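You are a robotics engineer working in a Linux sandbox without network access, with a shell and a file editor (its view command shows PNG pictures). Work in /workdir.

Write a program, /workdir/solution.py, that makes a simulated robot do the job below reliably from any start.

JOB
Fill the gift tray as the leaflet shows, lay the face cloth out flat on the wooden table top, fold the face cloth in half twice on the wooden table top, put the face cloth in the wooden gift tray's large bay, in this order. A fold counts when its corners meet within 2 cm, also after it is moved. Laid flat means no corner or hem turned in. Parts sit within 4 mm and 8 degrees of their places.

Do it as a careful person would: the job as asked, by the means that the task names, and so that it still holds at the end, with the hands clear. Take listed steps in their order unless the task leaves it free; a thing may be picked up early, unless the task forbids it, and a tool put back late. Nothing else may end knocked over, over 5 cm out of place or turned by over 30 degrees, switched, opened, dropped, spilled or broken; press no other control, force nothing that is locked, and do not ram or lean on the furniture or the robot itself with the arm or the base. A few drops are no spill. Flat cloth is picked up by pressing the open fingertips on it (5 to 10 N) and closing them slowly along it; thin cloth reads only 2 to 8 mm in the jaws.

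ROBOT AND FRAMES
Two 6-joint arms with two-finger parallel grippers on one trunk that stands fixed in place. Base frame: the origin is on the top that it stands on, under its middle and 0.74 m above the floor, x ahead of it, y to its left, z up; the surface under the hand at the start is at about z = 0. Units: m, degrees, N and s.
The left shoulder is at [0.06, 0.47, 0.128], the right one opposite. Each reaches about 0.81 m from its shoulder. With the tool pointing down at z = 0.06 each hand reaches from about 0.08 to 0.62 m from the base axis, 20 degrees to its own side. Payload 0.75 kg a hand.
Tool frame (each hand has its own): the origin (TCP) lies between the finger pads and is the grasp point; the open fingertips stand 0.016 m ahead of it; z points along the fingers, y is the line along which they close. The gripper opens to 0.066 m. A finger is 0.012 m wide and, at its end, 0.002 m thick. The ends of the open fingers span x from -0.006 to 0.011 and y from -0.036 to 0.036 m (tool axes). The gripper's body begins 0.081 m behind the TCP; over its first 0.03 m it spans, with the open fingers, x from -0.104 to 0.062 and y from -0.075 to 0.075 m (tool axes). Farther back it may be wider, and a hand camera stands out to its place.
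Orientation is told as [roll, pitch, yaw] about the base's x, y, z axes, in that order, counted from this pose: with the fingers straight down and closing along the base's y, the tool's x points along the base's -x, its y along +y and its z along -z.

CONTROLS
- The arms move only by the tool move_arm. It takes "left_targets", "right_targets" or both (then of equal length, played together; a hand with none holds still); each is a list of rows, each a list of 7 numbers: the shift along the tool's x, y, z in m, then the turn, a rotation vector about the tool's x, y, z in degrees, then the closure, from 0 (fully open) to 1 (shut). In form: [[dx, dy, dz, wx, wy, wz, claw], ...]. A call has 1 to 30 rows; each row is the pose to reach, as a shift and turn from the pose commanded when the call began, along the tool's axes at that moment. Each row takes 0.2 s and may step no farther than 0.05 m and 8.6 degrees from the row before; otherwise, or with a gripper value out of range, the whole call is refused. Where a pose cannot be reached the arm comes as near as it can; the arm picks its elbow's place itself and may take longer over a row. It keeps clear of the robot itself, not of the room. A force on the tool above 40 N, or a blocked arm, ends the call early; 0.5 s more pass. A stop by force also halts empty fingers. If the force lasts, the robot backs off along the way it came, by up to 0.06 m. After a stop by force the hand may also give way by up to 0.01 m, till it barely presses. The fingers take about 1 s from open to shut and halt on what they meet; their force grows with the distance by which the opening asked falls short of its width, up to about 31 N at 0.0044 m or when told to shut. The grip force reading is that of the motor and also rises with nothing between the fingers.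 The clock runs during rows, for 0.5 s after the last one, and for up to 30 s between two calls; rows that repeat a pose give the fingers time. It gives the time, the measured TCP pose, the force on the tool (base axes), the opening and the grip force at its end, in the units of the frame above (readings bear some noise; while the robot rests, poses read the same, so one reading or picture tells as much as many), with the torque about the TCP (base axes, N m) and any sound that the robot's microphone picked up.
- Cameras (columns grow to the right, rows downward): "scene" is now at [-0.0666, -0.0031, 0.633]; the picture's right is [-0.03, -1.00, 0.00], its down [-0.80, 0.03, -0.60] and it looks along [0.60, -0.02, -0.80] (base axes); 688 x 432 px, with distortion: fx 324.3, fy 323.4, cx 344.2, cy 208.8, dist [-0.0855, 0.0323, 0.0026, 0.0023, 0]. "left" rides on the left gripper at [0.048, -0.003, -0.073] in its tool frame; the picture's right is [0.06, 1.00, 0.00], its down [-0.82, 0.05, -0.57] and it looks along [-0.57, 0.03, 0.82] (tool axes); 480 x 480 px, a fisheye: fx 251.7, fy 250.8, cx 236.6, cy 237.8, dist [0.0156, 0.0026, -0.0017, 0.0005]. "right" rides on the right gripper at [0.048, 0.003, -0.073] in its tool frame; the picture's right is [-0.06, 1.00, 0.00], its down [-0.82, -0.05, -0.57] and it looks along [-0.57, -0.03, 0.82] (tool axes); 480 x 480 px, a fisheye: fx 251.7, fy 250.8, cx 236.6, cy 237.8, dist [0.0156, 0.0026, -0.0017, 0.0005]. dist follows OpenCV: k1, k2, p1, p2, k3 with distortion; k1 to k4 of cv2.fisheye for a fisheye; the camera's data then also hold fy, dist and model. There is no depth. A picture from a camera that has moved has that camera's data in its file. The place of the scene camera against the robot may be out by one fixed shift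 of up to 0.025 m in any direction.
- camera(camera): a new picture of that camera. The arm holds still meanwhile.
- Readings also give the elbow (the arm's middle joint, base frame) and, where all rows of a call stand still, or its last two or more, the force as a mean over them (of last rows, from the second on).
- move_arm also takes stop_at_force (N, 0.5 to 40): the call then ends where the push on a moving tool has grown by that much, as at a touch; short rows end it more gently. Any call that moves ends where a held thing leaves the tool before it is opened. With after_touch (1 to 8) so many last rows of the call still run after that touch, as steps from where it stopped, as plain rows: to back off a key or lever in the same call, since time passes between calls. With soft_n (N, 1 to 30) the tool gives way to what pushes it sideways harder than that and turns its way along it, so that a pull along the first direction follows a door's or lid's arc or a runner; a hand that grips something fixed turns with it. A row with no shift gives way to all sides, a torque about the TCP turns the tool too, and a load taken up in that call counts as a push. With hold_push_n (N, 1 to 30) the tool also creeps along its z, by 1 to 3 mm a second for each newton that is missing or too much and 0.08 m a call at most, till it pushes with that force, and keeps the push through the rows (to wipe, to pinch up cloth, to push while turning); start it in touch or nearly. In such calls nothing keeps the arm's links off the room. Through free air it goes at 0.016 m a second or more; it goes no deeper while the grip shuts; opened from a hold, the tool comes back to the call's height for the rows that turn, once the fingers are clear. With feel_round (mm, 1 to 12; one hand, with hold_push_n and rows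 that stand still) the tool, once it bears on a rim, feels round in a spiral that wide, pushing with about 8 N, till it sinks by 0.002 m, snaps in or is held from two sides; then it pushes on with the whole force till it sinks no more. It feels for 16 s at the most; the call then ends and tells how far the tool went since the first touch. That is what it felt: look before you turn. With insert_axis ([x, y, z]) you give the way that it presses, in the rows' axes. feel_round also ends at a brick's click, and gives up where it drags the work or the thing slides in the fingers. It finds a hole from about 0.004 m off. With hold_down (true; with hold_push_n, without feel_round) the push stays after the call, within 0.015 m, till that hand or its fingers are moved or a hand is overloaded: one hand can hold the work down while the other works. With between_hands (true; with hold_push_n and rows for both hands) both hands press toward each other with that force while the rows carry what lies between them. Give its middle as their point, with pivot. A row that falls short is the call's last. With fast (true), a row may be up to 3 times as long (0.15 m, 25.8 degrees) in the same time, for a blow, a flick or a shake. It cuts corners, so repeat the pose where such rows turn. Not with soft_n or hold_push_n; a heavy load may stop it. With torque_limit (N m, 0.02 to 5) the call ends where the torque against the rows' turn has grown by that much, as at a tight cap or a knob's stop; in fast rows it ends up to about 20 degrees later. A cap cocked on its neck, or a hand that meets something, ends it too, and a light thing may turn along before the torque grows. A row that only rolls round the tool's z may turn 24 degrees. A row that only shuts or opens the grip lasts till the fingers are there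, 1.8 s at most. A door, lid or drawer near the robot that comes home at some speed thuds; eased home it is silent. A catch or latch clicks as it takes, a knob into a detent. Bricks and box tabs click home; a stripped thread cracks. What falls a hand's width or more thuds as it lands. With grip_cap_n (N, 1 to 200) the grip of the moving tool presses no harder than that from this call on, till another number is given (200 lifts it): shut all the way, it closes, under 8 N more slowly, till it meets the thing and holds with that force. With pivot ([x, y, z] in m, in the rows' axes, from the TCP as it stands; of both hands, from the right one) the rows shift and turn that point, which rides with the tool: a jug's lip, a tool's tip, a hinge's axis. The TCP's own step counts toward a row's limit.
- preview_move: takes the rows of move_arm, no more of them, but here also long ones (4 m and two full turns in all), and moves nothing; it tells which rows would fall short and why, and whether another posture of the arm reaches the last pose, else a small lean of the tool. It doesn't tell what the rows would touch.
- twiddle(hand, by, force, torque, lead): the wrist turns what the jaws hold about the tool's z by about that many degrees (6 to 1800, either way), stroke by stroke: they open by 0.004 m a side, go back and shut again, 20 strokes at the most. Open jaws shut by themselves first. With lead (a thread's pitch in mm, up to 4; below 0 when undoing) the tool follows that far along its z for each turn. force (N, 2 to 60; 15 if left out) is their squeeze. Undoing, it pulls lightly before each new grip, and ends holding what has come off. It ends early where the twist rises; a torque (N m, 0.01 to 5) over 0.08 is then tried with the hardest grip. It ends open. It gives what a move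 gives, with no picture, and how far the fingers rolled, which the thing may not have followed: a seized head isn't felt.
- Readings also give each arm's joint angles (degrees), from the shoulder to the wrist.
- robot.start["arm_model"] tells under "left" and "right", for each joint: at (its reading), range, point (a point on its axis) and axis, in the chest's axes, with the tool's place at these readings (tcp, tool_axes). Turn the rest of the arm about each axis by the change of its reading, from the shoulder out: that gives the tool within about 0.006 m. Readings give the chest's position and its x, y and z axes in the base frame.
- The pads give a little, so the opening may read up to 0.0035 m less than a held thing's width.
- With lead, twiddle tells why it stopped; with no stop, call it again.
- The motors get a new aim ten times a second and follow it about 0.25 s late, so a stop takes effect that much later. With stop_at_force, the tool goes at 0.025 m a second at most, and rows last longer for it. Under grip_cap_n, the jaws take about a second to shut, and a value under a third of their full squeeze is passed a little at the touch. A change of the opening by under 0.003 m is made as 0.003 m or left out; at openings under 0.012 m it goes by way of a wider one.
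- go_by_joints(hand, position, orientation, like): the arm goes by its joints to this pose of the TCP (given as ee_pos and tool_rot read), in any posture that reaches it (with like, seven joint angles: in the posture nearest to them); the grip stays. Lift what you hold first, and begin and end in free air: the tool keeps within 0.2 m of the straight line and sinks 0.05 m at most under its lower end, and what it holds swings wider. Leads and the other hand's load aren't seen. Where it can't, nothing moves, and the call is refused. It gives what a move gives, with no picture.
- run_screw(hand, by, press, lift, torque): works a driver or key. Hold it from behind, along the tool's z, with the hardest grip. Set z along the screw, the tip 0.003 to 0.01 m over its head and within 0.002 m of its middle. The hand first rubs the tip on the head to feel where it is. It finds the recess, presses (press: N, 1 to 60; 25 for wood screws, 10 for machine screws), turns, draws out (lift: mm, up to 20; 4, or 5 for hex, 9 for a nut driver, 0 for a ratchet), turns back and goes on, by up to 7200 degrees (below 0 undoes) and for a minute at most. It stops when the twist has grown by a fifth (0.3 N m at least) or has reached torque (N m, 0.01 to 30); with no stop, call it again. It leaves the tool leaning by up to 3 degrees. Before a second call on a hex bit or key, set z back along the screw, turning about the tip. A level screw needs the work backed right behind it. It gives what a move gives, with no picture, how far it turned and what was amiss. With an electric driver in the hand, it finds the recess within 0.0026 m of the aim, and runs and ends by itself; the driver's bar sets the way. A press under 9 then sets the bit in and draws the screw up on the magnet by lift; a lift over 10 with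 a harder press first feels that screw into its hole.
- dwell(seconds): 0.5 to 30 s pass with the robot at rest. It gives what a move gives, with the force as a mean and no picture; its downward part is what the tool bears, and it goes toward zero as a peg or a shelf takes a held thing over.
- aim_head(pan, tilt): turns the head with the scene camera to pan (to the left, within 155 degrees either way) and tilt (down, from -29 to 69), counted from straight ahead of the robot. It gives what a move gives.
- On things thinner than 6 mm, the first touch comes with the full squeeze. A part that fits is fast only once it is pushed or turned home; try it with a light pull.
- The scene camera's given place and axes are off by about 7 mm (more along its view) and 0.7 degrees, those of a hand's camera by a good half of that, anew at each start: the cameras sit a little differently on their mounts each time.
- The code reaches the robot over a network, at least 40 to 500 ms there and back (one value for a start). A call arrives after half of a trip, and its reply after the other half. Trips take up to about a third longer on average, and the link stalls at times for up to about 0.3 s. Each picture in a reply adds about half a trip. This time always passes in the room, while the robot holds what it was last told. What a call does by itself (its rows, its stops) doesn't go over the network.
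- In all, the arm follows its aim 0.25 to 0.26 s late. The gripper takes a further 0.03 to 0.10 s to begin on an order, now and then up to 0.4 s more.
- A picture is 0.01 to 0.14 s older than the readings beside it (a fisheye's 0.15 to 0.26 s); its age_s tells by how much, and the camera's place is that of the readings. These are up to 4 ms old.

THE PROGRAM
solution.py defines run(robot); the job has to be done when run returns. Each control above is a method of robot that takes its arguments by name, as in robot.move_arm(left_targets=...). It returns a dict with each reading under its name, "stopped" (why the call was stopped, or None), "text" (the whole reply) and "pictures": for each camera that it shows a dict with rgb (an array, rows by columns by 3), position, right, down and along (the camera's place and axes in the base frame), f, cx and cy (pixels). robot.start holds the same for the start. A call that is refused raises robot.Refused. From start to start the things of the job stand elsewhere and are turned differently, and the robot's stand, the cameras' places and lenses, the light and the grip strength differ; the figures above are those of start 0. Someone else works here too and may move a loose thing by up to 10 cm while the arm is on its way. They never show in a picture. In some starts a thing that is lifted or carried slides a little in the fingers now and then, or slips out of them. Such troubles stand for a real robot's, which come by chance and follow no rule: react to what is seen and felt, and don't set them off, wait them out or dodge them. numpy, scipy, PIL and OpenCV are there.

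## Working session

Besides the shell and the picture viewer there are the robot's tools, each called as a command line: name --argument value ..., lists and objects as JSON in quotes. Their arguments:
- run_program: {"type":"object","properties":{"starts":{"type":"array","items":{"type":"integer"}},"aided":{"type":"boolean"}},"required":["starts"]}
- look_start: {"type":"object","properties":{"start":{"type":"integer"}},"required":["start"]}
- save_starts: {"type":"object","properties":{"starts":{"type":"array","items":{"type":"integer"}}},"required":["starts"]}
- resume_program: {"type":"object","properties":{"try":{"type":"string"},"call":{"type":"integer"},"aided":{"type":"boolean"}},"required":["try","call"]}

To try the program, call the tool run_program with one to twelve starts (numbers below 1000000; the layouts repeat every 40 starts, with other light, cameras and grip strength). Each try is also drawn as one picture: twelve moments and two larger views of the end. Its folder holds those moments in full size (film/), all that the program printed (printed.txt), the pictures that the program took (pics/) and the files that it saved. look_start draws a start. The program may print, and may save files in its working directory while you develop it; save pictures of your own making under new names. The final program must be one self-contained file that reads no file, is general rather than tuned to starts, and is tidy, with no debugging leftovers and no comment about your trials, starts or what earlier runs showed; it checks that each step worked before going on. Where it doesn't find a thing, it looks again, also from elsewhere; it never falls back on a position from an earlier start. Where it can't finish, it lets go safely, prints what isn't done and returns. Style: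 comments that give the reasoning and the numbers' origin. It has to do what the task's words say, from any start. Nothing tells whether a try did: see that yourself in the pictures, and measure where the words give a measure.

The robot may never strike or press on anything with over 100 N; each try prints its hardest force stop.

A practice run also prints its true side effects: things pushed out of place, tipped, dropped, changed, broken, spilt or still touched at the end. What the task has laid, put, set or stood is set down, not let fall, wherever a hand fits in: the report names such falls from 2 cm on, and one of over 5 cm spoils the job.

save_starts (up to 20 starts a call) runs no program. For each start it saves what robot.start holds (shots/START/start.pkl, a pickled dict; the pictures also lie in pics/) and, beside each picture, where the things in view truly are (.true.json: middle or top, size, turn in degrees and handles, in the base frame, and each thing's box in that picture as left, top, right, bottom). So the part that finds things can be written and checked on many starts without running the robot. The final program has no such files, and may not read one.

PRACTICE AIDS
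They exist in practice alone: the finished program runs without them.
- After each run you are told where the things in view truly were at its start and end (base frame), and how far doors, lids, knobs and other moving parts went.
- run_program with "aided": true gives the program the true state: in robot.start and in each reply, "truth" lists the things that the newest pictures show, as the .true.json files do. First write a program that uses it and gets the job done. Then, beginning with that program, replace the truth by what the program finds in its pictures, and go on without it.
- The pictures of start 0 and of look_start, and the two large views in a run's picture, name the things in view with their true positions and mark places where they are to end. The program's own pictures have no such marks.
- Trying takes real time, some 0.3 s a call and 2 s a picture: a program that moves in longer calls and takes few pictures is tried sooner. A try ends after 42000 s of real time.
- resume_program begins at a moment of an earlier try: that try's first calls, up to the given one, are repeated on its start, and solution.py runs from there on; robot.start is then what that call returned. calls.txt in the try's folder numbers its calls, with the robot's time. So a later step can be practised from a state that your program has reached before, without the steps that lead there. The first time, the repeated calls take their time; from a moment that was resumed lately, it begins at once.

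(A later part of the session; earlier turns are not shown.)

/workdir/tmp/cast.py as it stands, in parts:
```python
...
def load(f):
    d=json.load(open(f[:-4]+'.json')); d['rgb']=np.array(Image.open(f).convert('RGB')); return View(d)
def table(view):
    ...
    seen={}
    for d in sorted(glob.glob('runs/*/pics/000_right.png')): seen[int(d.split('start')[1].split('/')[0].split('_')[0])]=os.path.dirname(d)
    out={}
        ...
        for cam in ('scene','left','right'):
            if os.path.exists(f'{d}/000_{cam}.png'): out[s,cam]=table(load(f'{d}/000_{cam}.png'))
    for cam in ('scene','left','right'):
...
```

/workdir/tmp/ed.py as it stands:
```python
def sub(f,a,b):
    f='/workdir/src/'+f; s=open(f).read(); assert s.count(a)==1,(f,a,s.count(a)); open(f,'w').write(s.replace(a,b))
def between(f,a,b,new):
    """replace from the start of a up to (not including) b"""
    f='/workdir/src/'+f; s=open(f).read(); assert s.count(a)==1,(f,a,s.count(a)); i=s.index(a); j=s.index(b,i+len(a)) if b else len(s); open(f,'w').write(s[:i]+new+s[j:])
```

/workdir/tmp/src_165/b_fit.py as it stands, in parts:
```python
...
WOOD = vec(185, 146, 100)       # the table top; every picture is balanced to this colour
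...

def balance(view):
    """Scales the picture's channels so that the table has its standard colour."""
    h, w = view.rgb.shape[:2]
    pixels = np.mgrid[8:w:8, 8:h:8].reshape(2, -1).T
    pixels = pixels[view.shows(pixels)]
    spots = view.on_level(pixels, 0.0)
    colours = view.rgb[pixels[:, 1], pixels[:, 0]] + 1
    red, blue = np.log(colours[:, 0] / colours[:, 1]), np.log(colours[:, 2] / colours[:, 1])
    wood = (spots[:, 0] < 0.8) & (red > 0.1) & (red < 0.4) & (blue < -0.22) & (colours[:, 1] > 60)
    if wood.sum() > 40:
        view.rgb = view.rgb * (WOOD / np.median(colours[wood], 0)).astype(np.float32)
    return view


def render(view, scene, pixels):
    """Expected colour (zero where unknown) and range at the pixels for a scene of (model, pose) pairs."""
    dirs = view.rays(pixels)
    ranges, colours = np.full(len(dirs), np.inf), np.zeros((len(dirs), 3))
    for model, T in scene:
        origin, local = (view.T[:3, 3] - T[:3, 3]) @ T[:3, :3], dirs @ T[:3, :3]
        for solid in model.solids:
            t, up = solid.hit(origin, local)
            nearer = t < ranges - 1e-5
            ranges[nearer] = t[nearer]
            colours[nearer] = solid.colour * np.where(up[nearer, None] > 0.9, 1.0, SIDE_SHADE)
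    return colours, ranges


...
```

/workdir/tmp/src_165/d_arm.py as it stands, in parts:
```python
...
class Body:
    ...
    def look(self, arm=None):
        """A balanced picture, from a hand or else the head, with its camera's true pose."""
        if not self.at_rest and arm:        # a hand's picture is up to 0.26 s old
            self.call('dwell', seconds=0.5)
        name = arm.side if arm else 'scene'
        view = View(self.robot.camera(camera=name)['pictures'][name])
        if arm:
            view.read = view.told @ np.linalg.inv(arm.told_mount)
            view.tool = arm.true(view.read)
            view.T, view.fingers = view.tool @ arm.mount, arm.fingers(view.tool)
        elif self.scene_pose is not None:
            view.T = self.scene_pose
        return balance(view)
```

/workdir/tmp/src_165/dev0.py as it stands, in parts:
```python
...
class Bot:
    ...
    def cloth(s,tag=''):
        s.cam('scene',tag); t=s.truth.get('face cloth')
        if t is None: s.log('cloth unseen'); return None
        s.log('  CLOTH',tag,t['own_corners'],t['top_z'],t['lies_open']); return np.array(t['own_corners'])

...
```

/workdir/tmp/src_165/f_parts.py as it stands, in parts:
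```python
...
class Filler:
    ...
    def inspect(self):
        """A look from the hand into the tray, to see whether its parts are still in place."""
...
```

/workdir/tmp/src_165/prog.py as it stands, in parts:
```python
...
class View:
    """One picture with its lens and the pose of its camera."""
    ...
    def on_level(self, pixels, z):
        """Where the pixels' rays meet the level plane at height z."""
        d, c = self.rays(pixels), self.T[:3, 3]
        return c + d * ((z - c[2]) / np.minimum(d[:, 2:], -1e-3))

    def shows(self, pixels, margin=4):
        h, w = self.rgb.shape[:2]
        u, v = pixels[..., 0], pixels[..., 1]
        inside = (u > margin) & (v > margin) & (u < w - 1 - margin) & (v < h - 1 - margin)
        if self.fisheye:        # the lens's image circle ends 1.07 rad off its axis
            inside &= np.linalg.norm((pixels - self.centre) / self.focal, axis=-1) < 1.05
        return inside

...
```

```bash
cd /workdir; cat > tmp/cast2.py <<'E'
import sys; sys.path.insert(0,'/workdir/tmp')
from cast import *
np.set_printoptions(suppress=True,linewidth=200)
for s,cam in ((227,'right'),(84,'right'),(202,'right'),(101,'scene'),(183,'scene'),(58,'left'),(203,'right')):
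    d=sorted(glob.glob(f'runs/*_start{s}/pics'))[-1]
    fs=sorted(glob.glob(f'{d}/*_{cam}.png')); fs=fs[::max(1,len(fs)//14)]
    print(d,cam); 
    print('  '+' '.join('%s:%.2f,%.2f,%.0f'%(os.path.basename(f)[:3],*t[:3]) for f in fs for t in [table(load(f))] if t is not None))
E
python3 tmp/cast2.py; sed -n 150,200p src/d_arm.py
```

```text
runs/165_start227/pics right
  000:-0.01,-0.26,163 030:-0.01,-0.25,178 034:-0.01,-0.25,178 037:-0.01,-0.25,195 069:-0.01,-0.25,200 073:-0.01,-0.25,186 076:-0.01,-0.26,176 107:-0.01,-0.25,197 111:-0.01,-0.26,170 114:-0.01,-0.26,191 144:-0.01,-0.25,174 147:-0.01,-0.25,179 151:-0.01,-0.26,188
runs/112_start84/pics right
  000:0.04,-0.35,244 030:0.02,-0.36,250 034:0.05,-0.36,242 038:0.04,-0.37,245
runs/138_start202/pics right
  000:0.12,-0.27,162 031:0.12,-0.29,143 034:0.13,-0.29,149 038:0.13,-0.29,133 150:0.12,-0.26,149 168:0.13,-0.28,142 195:0.13,-0.29,139 210:0.13,-0.29,143 222:0.13,-0.28,162 232:0.13,-0.28,134
runs/106_start101/pics scene
  000:0.38,-0.44,131 006:0.38,-0.44,130 042:0.39,-0.44,126 046:0.38,-0.44,126 164:0.38,-0.45,126 181:0.39,-0.45,125 209:0.39,-0.45,124 210:0.39,-0.45,123 240:0.39,-0.45,124 264:0.39,-0.45,124 275:0.39,-0.45,120 290:0.39,-0.45,125
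runs/117_start183/pics scene
  000:0.12,-0.31,138 006:0.12,-0.31,137 043:0.13,-0.31,132 047:0.13,-0.31,132 099:0.13,-0.31,132 189:0.13,-0.31,132 206:0.13,-0.31,131 232:0.13,-0.31,130 233:0.13,-0.31,131 261:0.13,-0.31,130 282:0.13,-0.31,131 294:0.13,-0.31,126
runs/110_start58/pics left
  000:0.14,-0.32,132 013:0.13,-0.31,124 020:0.14,-0.33,145 051:-0.21,0.14,85 068:0.14,-0.34,136 080:0.12,-0.32,143 090:-0.21,0.14,77 098:-0.21,0.14,79 111:0.13,-0.33,133 121:0.14,-0.34,126 127:0.15,-0.34,123 140:0.14,-0.33,119 152:0.14,-0.34,127 179:0.14,-0.33,138 222:0.15,-0.33,132 275:0.14,-0.32,139
runs/138_start203/pics right
  000:0.34,-0.44,133 031:0.33,-0.44,133 034:0.34,-0.45,123 038:0.34,-0.45,137 177:0.33,-0.43,136 197:0.34,-0.44,128 226:0.35,-0.46,105 240:0.34,-0.45,129 254:0.34,-0.45,129 264:0.34,-0.44,131
        if not why or 'as was asked' in why:
            return TOUCH if why else None
        log('  STOP', why[:120])  #dbg
        for arm in self.arms:       # any other stop ends the commands where the tools are
            arm.command, arm.aim = arm.read, arm.pose
        if 'left the' not in why:
            raise Trouble('an arm is held up')
        return SLIP

    def move(self, goals, step=0.04, rows=1, touching=False, **options):
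        """Runs the arms through their waypoints together.  Gives why the move was stopped, or None.

        goals: {arm: [(pose or None, opening or None), ...]}, None keeping what is.
        """
        paths = {arm: [(arm.aim, arm.claw)] for arm in goals}
        for waypoints in zip(*goals.values()):
            legs = []
            for (arm, path), (T, opening) in zip(paths.items(), waypoints):
                T0, claw0 = path[-1]
                legs.append((path, T0, claw0, np.zeros(6) if T is None else arm.way(T0, arm.eased(T)),
                             0 if opening is None else claw_for(opening) - claw0))
            # Rows may be 0.05 m and 8.6 degrees; the margin is for the friction lead.
            n = int(np.ceil(max([rows] + [max(np.linalg.norm(d[:3]) / step, np.linalg.norm(d[3:]) / 6.5) - 1e-6
                                          for _, _, _, d, _ in legs])))
            for path, T0, claw0, d, closing in legs:
                path += [(nudged(T0, d * k / n), claw0 + closing * k / n) for k in range(1, n + 1)]
        plans = {arm: list(zip(arm.paced_commands([T for T, _ in path]), path)) for arm, (_, *path) in paths.items()}
        for first in range(0, len(next(iter(plans.values()))), 30):
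            stopped = self.play({arm: plan[first:first + 30] for arm, plan in plans.items()}, options)
            if stopped:
                return stopped
        if not touching:
            for arm in goals:
                if not (arm.unsure and self.rejoin(arm, arm.aim)):
                    arm.learn_sag()
        return None

    def play(self, plans, options):
        """One call of move_arm.  Rows count from the commanded pose, so that is kept track of."""
        targets = {}
        for arm, plan in plans.items():
            steps = [(np.linalg.inv(arm.command) @ command, claw) for command, (_, claw) in plan]
            targets[arm.side + '_targets'] = [
                np.r_[D[:3, 3], rotvec_of(D[:3, :3]), np.clip(claw, 0, 1)].tolist() for D, claw in steps]
            arm.claw = steps[-1][1]
        stopped = self.call('move_arm', **targets, **options)
        for arm, plan in plans.items():
            arm.unsure |= bool(stopped)
            if not stopped:
                arm.command, (arm.aim, _) = plan[-1]
            elif stopped == TOUCH:      # that leaves the command on its way, as far as the tool has got
```

```bash
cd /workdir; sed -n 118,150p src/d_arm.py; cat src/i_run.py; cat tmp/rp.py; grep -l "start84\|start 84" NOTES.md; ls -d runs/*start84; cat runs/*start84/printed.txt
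```

```text
            d = offset(command, before)
            return nudged(before, d / max(1, np.linalg.norm(d[:3]) / 0.049, np.linalg.norm(d[3:]) / 8.5))

        return list(itertools.accumulate(self.commands(poses), follow, initial=self.command))[1:]

    def learn_sag(self):
        """What a joint at rest in free air trails by beyond its friction is sag."""
        trail = inverse(self.shoulder, self.command) - inverse(self.shoulder, self.read)
        self.sag = np.clip(np.clip(self.sag, trail - FRICTION, trail + FRICTION), -3, 3)

    def fingers(self, tool):
        """The fingers as part of a scene: first their tips, then the rest."""
        return [(finger_model(self.width, *span), tool) for span in ((-0.025, 0.016), (-0.06, -0.025))]


class Body:
    """The robot: both arms, their moves and the cameras."""

    def __init__(self, robot):
        self.robot = robot
        self.left, self.right = self.arms = Arm('left', robot.start), Arm('right', robot.start)
        self.scene_pose = None
        self.at_rest = True
        self.setbacks = Trouble, robot.Refused, ValueError, cv2.error       # the last two: a picture allows no fit

    def call(self, control, **arguments):
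        """Runs a control and takes in its readings.  Gives TOUCH or SLIP if it was stopped by one."""
        reply = getattr(self.robot, control)(**arguments)
        self.at_rest = control == 'dwell'
        why = reply.get('stopped') or 'out of reach' * ('out of reach' in reply['text'])
        for arm in self.arms:
            arm.update(reply)
        if not why or 'as was asked' in why:
from h_cloth import *
# ----------------------------------------------------------------------------
# The job
# ----------------------------------------------------------------------------
def run(robot):
    body = Body(robot)
    to_do = ['fill the gift tray', 'spread the face cloth, fold it twice and put it in the large bay']
    try:
        filler = Filler(body, calibrate(body))
        checkpoint('cal', body, filler.tray)  #dbg
        filler.survey()
        filler.fill()
        checkpoint('filled', body, filler)  #dbg
        to_do = to_do[1:]
        Folder(body, filler).fold_and_stow()
        to_do = ['put a part back that has left its place in the gift tray']
        filler.inspect()
        filler.fill()       # moves nothing if that look has found all in place
        print('The gift tray is filled, with the folded face cloth in its large bay.')
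    except body.setbacks as trouble:
        print('Not done: %s.  Reason: %s.' % ('; '.join(to_do), trouble))
        log('GAVE UP', trouble)  #dbg
    try:
        body.set_free()
        park(body, *body.arms)
    except body.setbacks as trouble:
        print('The hands could not be taken clear: %s.' % trouble)
    body.look(); rel('end'); final_parts()  #dbg
import sys,os; sys.path.insert(0,'/workdir/src'); sys.path.insert(0,'/workdir'); sys.dont_write_bytecode=True
import prog, solution
r=sys.argv[1]; d='/workdir/tmp/rp_'+r; os.makedirs(d,exist_ok=True); os.chdir(d)
try: solution.run(prog.Replay(r+'/'))
except Exception as e: print('ended',repr(e)[:100])
if os.path.exists('rec.pkl'): os.remove('rec.pkl')
runs/092_start84
runs/112_start84
```

```bash
cd /workdir/tmp; python3 - <<'E'
from ed import *
import inspect,ed; print(inspect.getsource(ed))
E
```

```text
def sub(f,a,b):
    f='/workdir/src/'+f; s=open(f).read(); assert s.count(a)==1,(f,a,s.count(a)); open(f,'w').write(s.replace(a,b))
def between(f,a,b,new):
    """replace from the start of a up to (not including) b"""
    f='/workdir/src/'+f; s=open(f).read(); assert s.count(a)==1,(f,a,s.count(a)); i=s.index(a); j=s.index(b,i+len(a)) if b else len(s); open(f,'w').write(s[:i]+new+s[j:])
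```

```bash
cd /workdir/tmp; python3 - <<'E'
from ed import *
between('b_fit.py','def balance(view):','def render(view','''def table_samples(view):
    """Colours of lit pixels that look toward the table, and their redness and blueness."""
    h, w = view.rgb.shape[:2]
    pixels = np.mgrid[8:w:8, 8:h:8].reshape(2, -1).T
    pixels = pixels[view.shows(pixels)]
    colours = view.rgb[pixels[:, 1], pixels[:, 0]] + 1
    colours = colours[(view.on_level(pixels, 0.0)[:, 0] < 0.8) & (colours[:, 1] > 60)]
    return colours, np.log(colours[:, ::2] / colours[:, 1:2])


def table_tint(view):
    """The tint that a camera's colour cast gives the table, from a picture taken high over it.

    Wood is both common there and warm, that is redder than blue, unlike the walls and the cloth.
    """
    tint = table_samples(view)[1][::3]
    alike = np.sum(np.abs(tint[:, None] - tint).max(-1) < 0.05, 1)
    return tint[np.argmax(alike * (tint[:, 0] - tint[:, 1]))]


def balance(view, wood_tint):
    """Scales the picture's channels so that the table has its standard colour."""
    colours, tint = table_samples(view)
    red, blue = (tint - wood_tint).T
    wood = (np.abs(red) < 0.15) & (blue < 0.15)     # grain and sheen keep within that; white is 0.35 bluer
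    if wood.sum() > 40:
        view.rgb = view.rgb * (WOOD / np.median(colours[wood], 0)).astype(np.float32)
    return view


''')
sub('d_arm.py',"""        self.scene_pose = None
        self.at_rest = True
""","""        self.wood_tints = {name: table_tint(View(picture)) for name, picture in robot.start['pictures'].items()}
        self.scene_pose = None
        self.at_rest = True
""")
sub('d_arm.py',"return balance(view)","return balance(view, self.wood_tints[name])")
E
cd ..; cat > tmp/cast3.py <<'E'
import sys; sys.path.insert(0,'/workdir/tmp')
from cast import *
np.set_printoptions(suppress=True,linewidth=200)
seen={}
for d in sorted(glob.glob('runs/*/pics/000_right.png')):
    if os.path.exists(d.replace('right','left')) and os.path.exists(d.replace('right','scene')): seen[int(d.split('start')[1].split('/')[0].split('_')[0])]=os.path.dirname(d)
print(len(seen))
def oldgain(view):
    c,t=table_samples(view); w=(t[:,0]>0.1)&(t[:,0]<0.4)&(t[:,1]<-0.22)
    return WOOD/np.median(c[w],0) if w.sum()>40 else np.ones(3)
def newgain(view,t0):
    c,t=table_samples(view); t=t-t0; w=(abs(t[:,0])<0.15)&(t[:,1]<0.15)
    return WOOD/np.median(c[w],0) if w.sum()>40 else np.ones(3)
for cam in ('scene','left','right'):
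    A=[];S=[]
    for s,d in sorted(seen.items()):
        v=load(f'{d}/000_{cam}.png'); t=table_tint(v); dg=np.log(newgain(v,t)/oldgain(v)); rgb=v.rgb; e=[]
        for cast in ((-.28,0,.15),(.25,0,-.15)):
            v.rgb=np.clip(rgb*np.exp(cast),0,255); e.append(np.abs(table_tint(v)-t-cast[::2]).max())
        A.append([*t,abs(dg).max(),*e]); S.append(s)
    A=np.array(A); print(cam); print(np.percentile(A,[0,1,5,50,95,99,100],axis=0).round(3).T); print([(S[i],A[i].round(2).tolist()) for i in np.argsort(-A[:,2])[:4]])
E
python3 tmp/cast3.py
```

```text
184
scene
[[ 0.139  0.18   0.192  0.247  0.292  0.326  0.389]
 [-0.489 -0.446 -0.437 -0.379 -0.317 -0.287 -0.274]
 [ 0.     0.     0.     0.     0.009  0.012  0.023]
 [ 0.002  0.002  0.005  0.014  0.028  0.037  0.041]
 [ 0.001  0.002  0.002  0.011  0.042  0.144  0.185]]
[(101, [0.39, -0.43, 0.02, 0.02, 0.01]), (183, [0.14, -0.31, 0.01, 0.03, 0.01]), (4, [0.28, -0.41, 0.01, 0.0, 0.01]), (30, [0.26, -0.38, 0.01, 0.03, 0.0])]
left
[[ 0.141  0.169  0.191  0.237  0.286  0.301  0.323]
 [-0.467 -0.449 -0.436 -0.373 -0.318 -0.299 -0.291]
 [ 0.     0.     0.     0.     0.01   0.021  0.03 ]
 [ 0.001  0.002  0.006  0.019  0.031  0.034  0.045]
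 [ 0.001  0.002  0.002  0.012  0.128  0.206  0.227]]
[(75, [0.17, -0.35, 0.03, 0.02, 0.06]), (58, [0.14, -0.34, 0.02, 0.04, 0.0]), (171, [0.21, -0.32, 0.02, 0.03, 0.0]), (212, [0.25, -0.41, 0.01, 0.02, 0.01])]
right
[[ 0.014  0.133  0.192  0.244  0.295  0.337  0.347]
 [-0.472 -0.459 -0.431 -0.372 -0.306 -0.281 -0.262]
 [ 0.     0.     0.     0.     0.01   0.033  0.231]
 [ 0.002  0.002  0.003  0.015  0.03   0.059  0.131]
 [ 0.001  0.001  0.002  0.017  0.187  0.28   0.323]]
[(227, [0.01, -0.26, 0.23, 0.13, 0.01]), (84, [0.08, -0.37, 0.1, 0.12, 0.25]), (196, [0.18, -0.28, 0.02, 0.03, 0.01]), (30, [0.21, -0.34, 0.01, 0.03, 0.27])]
```

```bash
cd /workdir; cat runs/092_start84/log.txt | tail -3;  cat runs/112_start84/log.txt | grep met; python3 - <<'E'
import sys; sys.path.insert(0,'/workdir/tmp')
from cast import *
np.set_printoptions(suppress=True,linewidth=200)
ims=[]
for f in ('000','030','034'):
    v=load(f'runs/112_start84/pics/{f}_right.png'); c,t=table_samples(v); ims.append(v.rgb)
    w=t[:,1]<-0.2
    for lo,hi in ((60,200),(200,230),(230,245),(245,252),(252,255),(255,300)):
        m=w&(c[:,0]>lo)&(c[:,0]<=hi); print(f,lo,hi,m.sum(),np.median(t[m],0).round(2) if m.any() else '')
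Image.fromarray(np.hstack(ims).astype(np.uint8)).save('tmp/m.png')
E
```

```text
320 523.2    l 6 aim [310.0 600.0 240.0] err [0.1 0.4 -3.1](0.2 0.5 0.0) w 0.0570 
321 524.1    l rejoin aim [310.0 600.0 240.0] err [0.7 -0.1 -0.4](-0.2 0.6 -0.0) w 0.0570 
322 524.1 PARTS  dish [1 -0.3 22] y0 t0 soap [1 -2.3 45] y0 t0 tin [-1 -0 23] y-67 t0
 35  47.2 met 0.72/651 0.87/635 0.83/650 0.88/500 0.82/623 0.77/641 0.49/373 0.62/504 0.66/458 tray [313.6 437.6] -89.8 head [23.4 -11.0 2.6](0.0 0.5 0.2)
000 60 200 98 [ 0.18 -0.27]
000 200 230 38 [ 0.24 -0.39]
000 230 245 93 [ 0.22 -0.38]
000 245 252 172 [ 0.21 -0.37]
000 252 255 528 [ 0.08 -0.36]
000 255 300 887 [ 0.07 -0.36]
030 60 200 93 [ 0.19 -0.28]
030 200 230 34 [ 0.23 -0.39]
030 230 245 26 [ 0.2  -0.36]
030 245 252 109 [ 0.07 -0.38]
030 252 255 506 [ 0.03 -0.36]
030 255 300 860 [ 0.02 -0.36]
034 60 200 133 [ 0.2  -0.34]
034 200 230 85 [ 0.22 -0.37]
034 230 245 114 [ 0.22 -0.37]
034 245 252 114 [ 0.19 -0.37]
034 252 255 527 [ 0.08 -0.37]
034 255 300 833 [ 0.06 -0.36]
```

View /workdir/tmp/m.png

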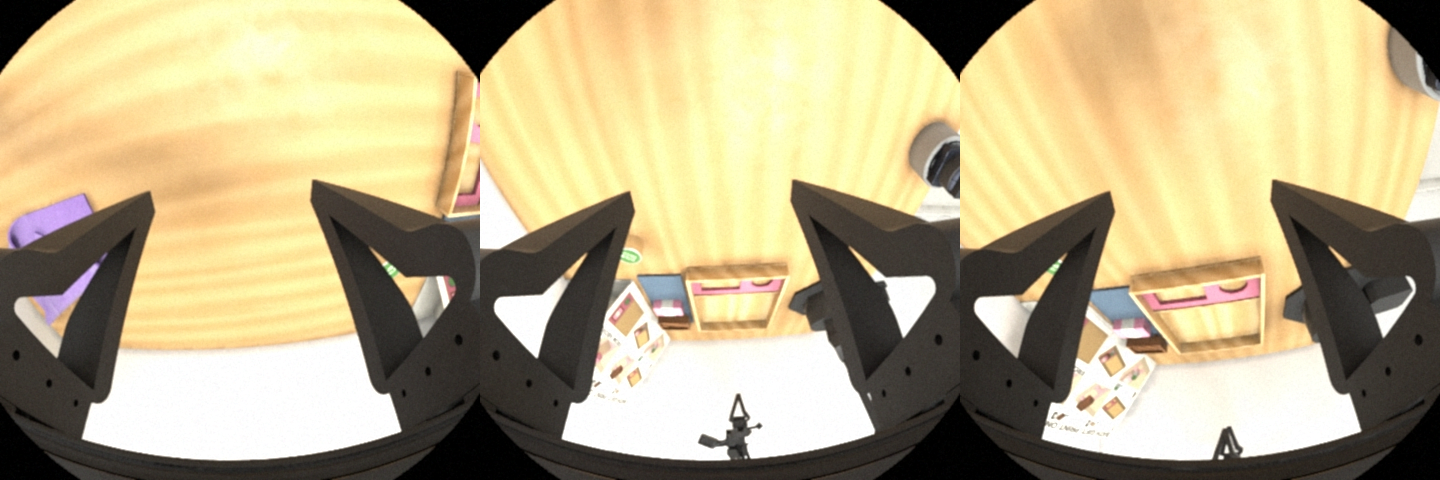

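```bash
cd /workdir; diff -r src tmp/src_165 | grep -v pycache | head -70
```

```text
diff -r src/b_fit.py tmp/src_165/b_fit.py
84,85c84,85
< def table_samples(view):
<     """Colours of lit pixels that look toward the table, and their redness and blueness."""
---
> def balance(view):
>     """Scales the picture's channels so that the table has its standard colour."""
88a89
>     spots = view.on_level(pixels, 0.0)
90,108c91,92
<     colours = colours[(view.on_level(pixels, 0.0)[:, 0] < 0.8) & (colours[:, 1] > 60)]
<     return colours, np.log(colours[:, ::2] / colours[:, 1:2])
< 
< 
< def table_tint(view):
<     """The tint that a camera's colour cast gives the table, from a picture taken high over it.
< 
<     Wood is both common there and warm, that is redder than blue, unlike the walls and the cloth.
<     """
<     tint = table_samples(view)[1][::3]
<     alike = np.sum(np.abs(tint[:, None] - tint).max(-1) < 0.05, 1)
<     return tint[np.argmax(alike * (tint[:, 0] - tint[:, 1]))]
< 
< 
< def balance(view, wood_tint):
<     """Scales the picture's channels so that the table has its standard colour."""
<     colours, tint = table_samples(view)
<     red, blue = (tint - wood_tint).T
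<     wood = (np.abs(red) < 0.15) & (blue < 0.15)     # grain and sheen keep within that; white is 0.35 bluer
---
>     red, blue = np.log(colours[:, 0] / colours[:, 1]), np.log(colours[:, 2] / colours[:, 1])
>     wood = (spots[:, 0] < 0.8) & (red > 0.1) & (red < 0.4) & (blue < -0.22) & (colours[:, 1] > 60)
diff -r src/d_arm.py tmp/src_165/d_arm.py
139d138
<         self.wood_tints = {name: table_tint(View(picture)) for name, picture in robot.start['pictures'].items()}
298c297
<         return balance(view, self.wood_tints[name])
---
>         return balance(view)
```

```bash
cd /workdir/tmp; python3 - <<'E'
from ed import *
sub('b_fit.py','''    Wood is both common there and warm, that is redder than blue, unlike the walls and the cloth.
    """
    tint = table_samples(view)[1][::3]
''','''    Wood is both common there and warm, that is redder than blue, unlike the walls and the cloth.
    """
    colours, tint = table_samples(view)
    tint = tint[colours.max(1) < 250]       # a channel that is overexposed falsifies the tint
''')
E
cd ..; python3 tmp/cast3.py; grep -n -A22 "def has_followed" src/h_cloth.py
```

```text
184
scene
[[ 0.134  0.181  0.193  0.248  0.292  0.322  0.392]
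 [-0.488 -0.445 -0.438 -0.382 -0.32  -0.289 -0.274]
 [ 0.     0.     0.     0.     0.009  0.012  0.023]
 [ 0.002  0.004  0.006  0.014  0.024  0.036  0.036]
 [ 0.001  0.001  0.002  0.009  0.311  0.325  0.327]]
[(101, [0.39, -0.44, 0.02, 0.01, 0.01]), (183, [0.13, -0.31, 0.01, 0.04, 0.0]), (4, [0.28, -0.41, 0.01, 0.01, 0.0]), (30, [0.27, -0.39, 0.01, 0.02, 0.0])]
left
[[ 0.149  0.164  0.194  0.235  0.284  0.302  0.308]
 [-0.458 -0.446 -0.435 -0.372 -0.323 -0.303 -0.293]
 [ 0.     0.     0.     0.     0.01   0.021  0.03 ]
 [ 0.003  0.006  0.01   0.02   0.029  0.032  0.033]
 [ 0.     0.001  0.002  0.007  0.021  0.027  0.031]]
[(75, [0.17, -0.35, 0.03, 0.02, 0.0]), (58, [0.15, -0.34, 0.02, 0.03, 0.01]), (171, [0.21, -0.32, 0.02, 0.03, 0.01]), (212, [0.24, -0.41, 0.01, 0.02, 0.01])]
right
[[ 0.014  0.164  0.199  0.247  0.298  0.338  0.351]
 [-0.472 -0.452 -0.431 -0.37  -0.308 -0.278 -0.262]
 [ 0.     0.     0.     0.     0.01   0.019  0.231]
 [ 0.002  0.003  0.006  0.014  0.027  0.047  0.131]
 [ 0.     0.001  0.002  0.009  0.028  0.219  0.312]]
[(227, [0.01, -0.26, 0.23, 0.13, 0.01]), (84, [0.23, -0.38, 0.02, 0.04, 0.16]), (196, [0.17, -0.27, 0.02, 0.05, 0.0]), (187, [0.23, -0.31, 0.01, 0.02, 0.01])]
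201:    def has_followed(self, arm, along):
202-        """Whether the stack has gone along with the finger that has just opened.  Left alone, its second
203-        crease lies 0.12 m behind the hand; the finger's way would bring it 0.04 m nearer."""
204-        spot = tips_of(arm.pose)[:2] + 0.03 * left_of(along)        # where the fingers hide nothing
205-        with contextlib.suppress(Trouble):
206-            outline = Outline(self.body.look(arm), 0, 4 * LAYER, spot, 0.16)
207-            note_cloth('opened', outline.view, outline); log('  spine %.0f' % (1000 * outline.extent(spot, -along, 0.02)))  #dbg
208-            return outline.extent(spot, -along, 0.02) < 0.095
209-        return False
210-
211-    def unhook(self, arm, along):
212-        """Gathers the hem's two layers again and leans the hand, so that the inner finger pins them.  Opening
213-        the jaws then draws the outer one out of the cloth."""
214-        opened = arm.aim
215-        self.body.grip([arm], 0.013, 4)
216-        self.body.go(arm, tips_at(tips_of(opened), 0.01, down(heading(along) - 90, 12, heading(along))), touching=True)
217-        for opening in (None, FULL_OPENING):
218-            self.body.grip([arm], opening, 6, hold_push_n=10)
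219-        self.body.rejoin(arm, pose(at(0.01 * along, 0.004)) @ opened)
220-
221-    def fold_first(self, corners):
222-        """Both hands bring the far edge onto the near one."""
223-        back = unit(corners[0] - corners[3])
```

```bash
cd /workdir/tmp; python3 - <<'E'
from ed import *
sub('h_cloth.py',"crease lies 0.12 m behind the hand; the finger's way would bring it 0.04 m nearer.","crease lies 0.11 m behind the hand; the finger's way would bring it 0.03 m nearer.")
E
cd ..; python3 build.py dev; time python3 tmp/rp.py 165_start227; grep "met\|cal " tmp/rp_165_start227/log.txt; for s in 222 223 228; do grep -n -B12 -A6 "not held" runs/165_start$s/log.txt | cut -c1-170; done; grep -n "spine" runs/165_start228/log.txt; ls runs/165_start228 | tail -32
```

```text
ended AssertionError((36, 'aim_head', 'move_arm'))
 35  46.5 cal left [ 1.1  0.  -0.  -2.4  1.2  3.8] [2.3 -0.9 0.1] [1.2 0.1 -6.3](-0.3 -0.5 0.0)
 35  46.5 cal right [ 1.2  0.3 -0.1 -2.9 -1.1  1.8] [-1.2 0.4 0.8] [-1.6 2.7 2.9](0.0 -0.1 -0.0)
 35  46.5 met 0.72/654 0.76/603 0.75/559 0.80/470 0.76/579 0.74/608 0.69/536 0.69/553 0.75/529 tray [314.4 438.6] -89.9 head [-19.6 10.9 6.5](-0.0 0.6 0.3)
125-128 157.5    r 9 aim [327.8 -251.9 86.0] err [0.7 2.6 -0.6](0.1 0.0 -0.3) w 0.0476 
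126-130 158.6   see right area 0.0114 c3[-0.5 1.6] | true [[456, -403, 8], [641, -443, 24], [364, -351, 8], [292, -231, 3]] 0.62
127-130 158.6   agree 2.8
128-130 158.6 corner right [291.5 -229.4] from guess [-0.5 2.6] 88 0.4
129-131 159.9    r 2 aim [327.4 -249.1 36.0] err [0.1 -0.1 -2.0](-0.3 0.2 0.2) w 0.0476 
130-132 160.7    r 1 aim [327.4 -249.1 36.0] err [-0.3 1.1 -2.8](-0.1 0.3 0.1) w 0.0476 
131-133 161.5    r 1 aim [327.4 -249.1 36.0] err [-0.2 -0.7 -0.9](-0.2 0.3 -0.2) w 0.0476 
132-134 162.8    r 3 aim [327.4 -249.1 20.0] err [1.2 -0.6 2.5](0.2 -0.3 -0.1) w 0.0476 
133-135 164.4 landed right [1.4 -0.2 5.1] [-0.6, -0.1, 10.0]
134-136 168.6 pinched right w 0.0000 [326.2 -247.8 5.1] 25.9
135-137 169.9   STOP stopped (right hand): the held thing left the tool; the commanded pose is now the measured one
136-137 169.9    r rejoin aim [328.7 -249.3 33.1] err [0.1 -1.1 0.8](-0.2 -0.1 0.1) w 0.0000 slip
137:137 169.9 TROUBLE the face cloth was not held
138-140 173.3    r rejoin aim [328.7 -250.3 93.9] err [-1.2 -0.3 0.2](0.0 0.1 0.2) w 0.0299 
139-141 175.9    l 10 aim [310.0 600.0 240.0] err [0.6 0.9 1.8](0.1 -0.3 0.0) w 0.0661 
140-141 175.9    r 10 aim [330.0 -520.0 260.0] err [-2.2 1.6 -2.5](0.0 -0.0 -0.3) w 0.0299 
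141-142 176.8    l rejoin aim [310.0 600.0 240.0] err [-0.5 0.0 -1.3](0.0 0.2 0.1) w 0.0661 
142-143 177.6    r rejoin aim [330.0 -520.0 260.0] err [-0.6 -1.8 3.5](-0.2 0.0 0.4) w 0.0299 
143-144 177.6   see over area 0.0552 c3[-3.0 0.3] c0[-0.8 0.9] | true [[361, -504, 3], [637, -445, 23], [364, -346, 9], [289, -229, 3]] 0.67
162-162 206.4   see over area 0.0529 c3[5.6 -1.4] | true [[351, -450, 8], [517, -540, 24], [277, -374, 8], [242, -238, 3]] 0.61
163-162 206.4 flatten 1 0 0.0529 []
164-163 209.9    r 9 aim [276.4 -268.6 86.0] err [-1.5 2.2 -0.6](-0.3 0.1 0.3) w 0.0475 
165-165 211.2   see right area 0.0117 c3[6.7 -1.4] | true [[351, -450, 8], [517, -540, 24], [277, -374, 8], [242, -238, 3]] 0.61
166-165 211.2   agree 1.1
167-165 211.2 corner right [248.7 -239.4] from guess [1.1 0.0] 89 0.7
168-166 212.8    r 2 aim [277.8 -268.2 36.0] err [-1.0 0.2 -1.0](-0.2 0.2 -0.2) w 0.0475 
169-167 214.2    r 3 aim [277.8 -268.2 20.0] err [1.0 0.4 1.5](-0.1 0.1 0.3) w 0.0475 
170-168 215.9 landed right [1.0 0.3 5.5] [0.1, -0.7, 11.1]
171-169 219.4 pinched right w 0.0000 [278.4 -265.2 5.4] 22.2
172-170 220.9   STOP stopped (right hand): the held thing left the tool; the commanded pose is now the measured one
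173-170 220.9    r rejoin aim [280.5 -267.4 33.5] err [-1.0 -1.0 -3.0](-0.5 0.6 0.0) w 0.0000 slip
174:170 220.9 TROUBLE the face cloth was not held
175-173 224.7    r rejoin aim [279.3 -268.2 90.5] err [-1.2 -0.5 -2.7](-0.5 0.5 0.2) w 0.0300 
176-174 227.4    l 10 aim [310.0 600.0 240.0] err [0.5 2.0 0.7](0.2 -0.1 -0.4) w 0.0660 
177-174 227.4    r 10 aim [330.0 -520.0 260.0] err [-0.5 -1.9 -3.3](0.2 0.6 0.0) w 0.0300 
178-175 228.4    l rejoin aim [310.0 600.0 240.0] err [0.2 0.7 0.5](0.1 0.0 0.3) w 0.0660 
179-176 229.4    r rejoin aim [330.0 -520.0 260.0] err [0.5 -0.4 -0.8](-0.0 0.3 0.1) w 0.0300 
180-177 229.4   see over area 0.0516 c3[3.2 1.1] | true [[337, -442, 8], [512, -541, 23], [278, -368, 9], [242, -234, 3]] 0.61
k104_tin.jpg
k109_tin.jpg
k112_tin.jpg
k115_tin.jpg
k120_tin.jpg
k123_soap.jpg
k123_tin.jpg
k127_over.jpg
k130_right.jpg
k145_over.jpg
k148_left.jpg
k149_right.jpg
k169_over.jpg
k170_over.jpg
k173_left.jpg
k174_right.jpg
k187_left.jpg
k188_right.jpg
k198_over.jpg
k201_right.jpg
k212_right.jpg
k216_opened.jpg
k220_over.jpg
k223_left.jpg
k237_bay.jpg
k240_soap.jpg
k240_tin.jpg
log.txt
pics
printed.txt
rec.pkl
solution.py
real	0m7.992s
user	0m9.597s
sys	0m0.294s
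```

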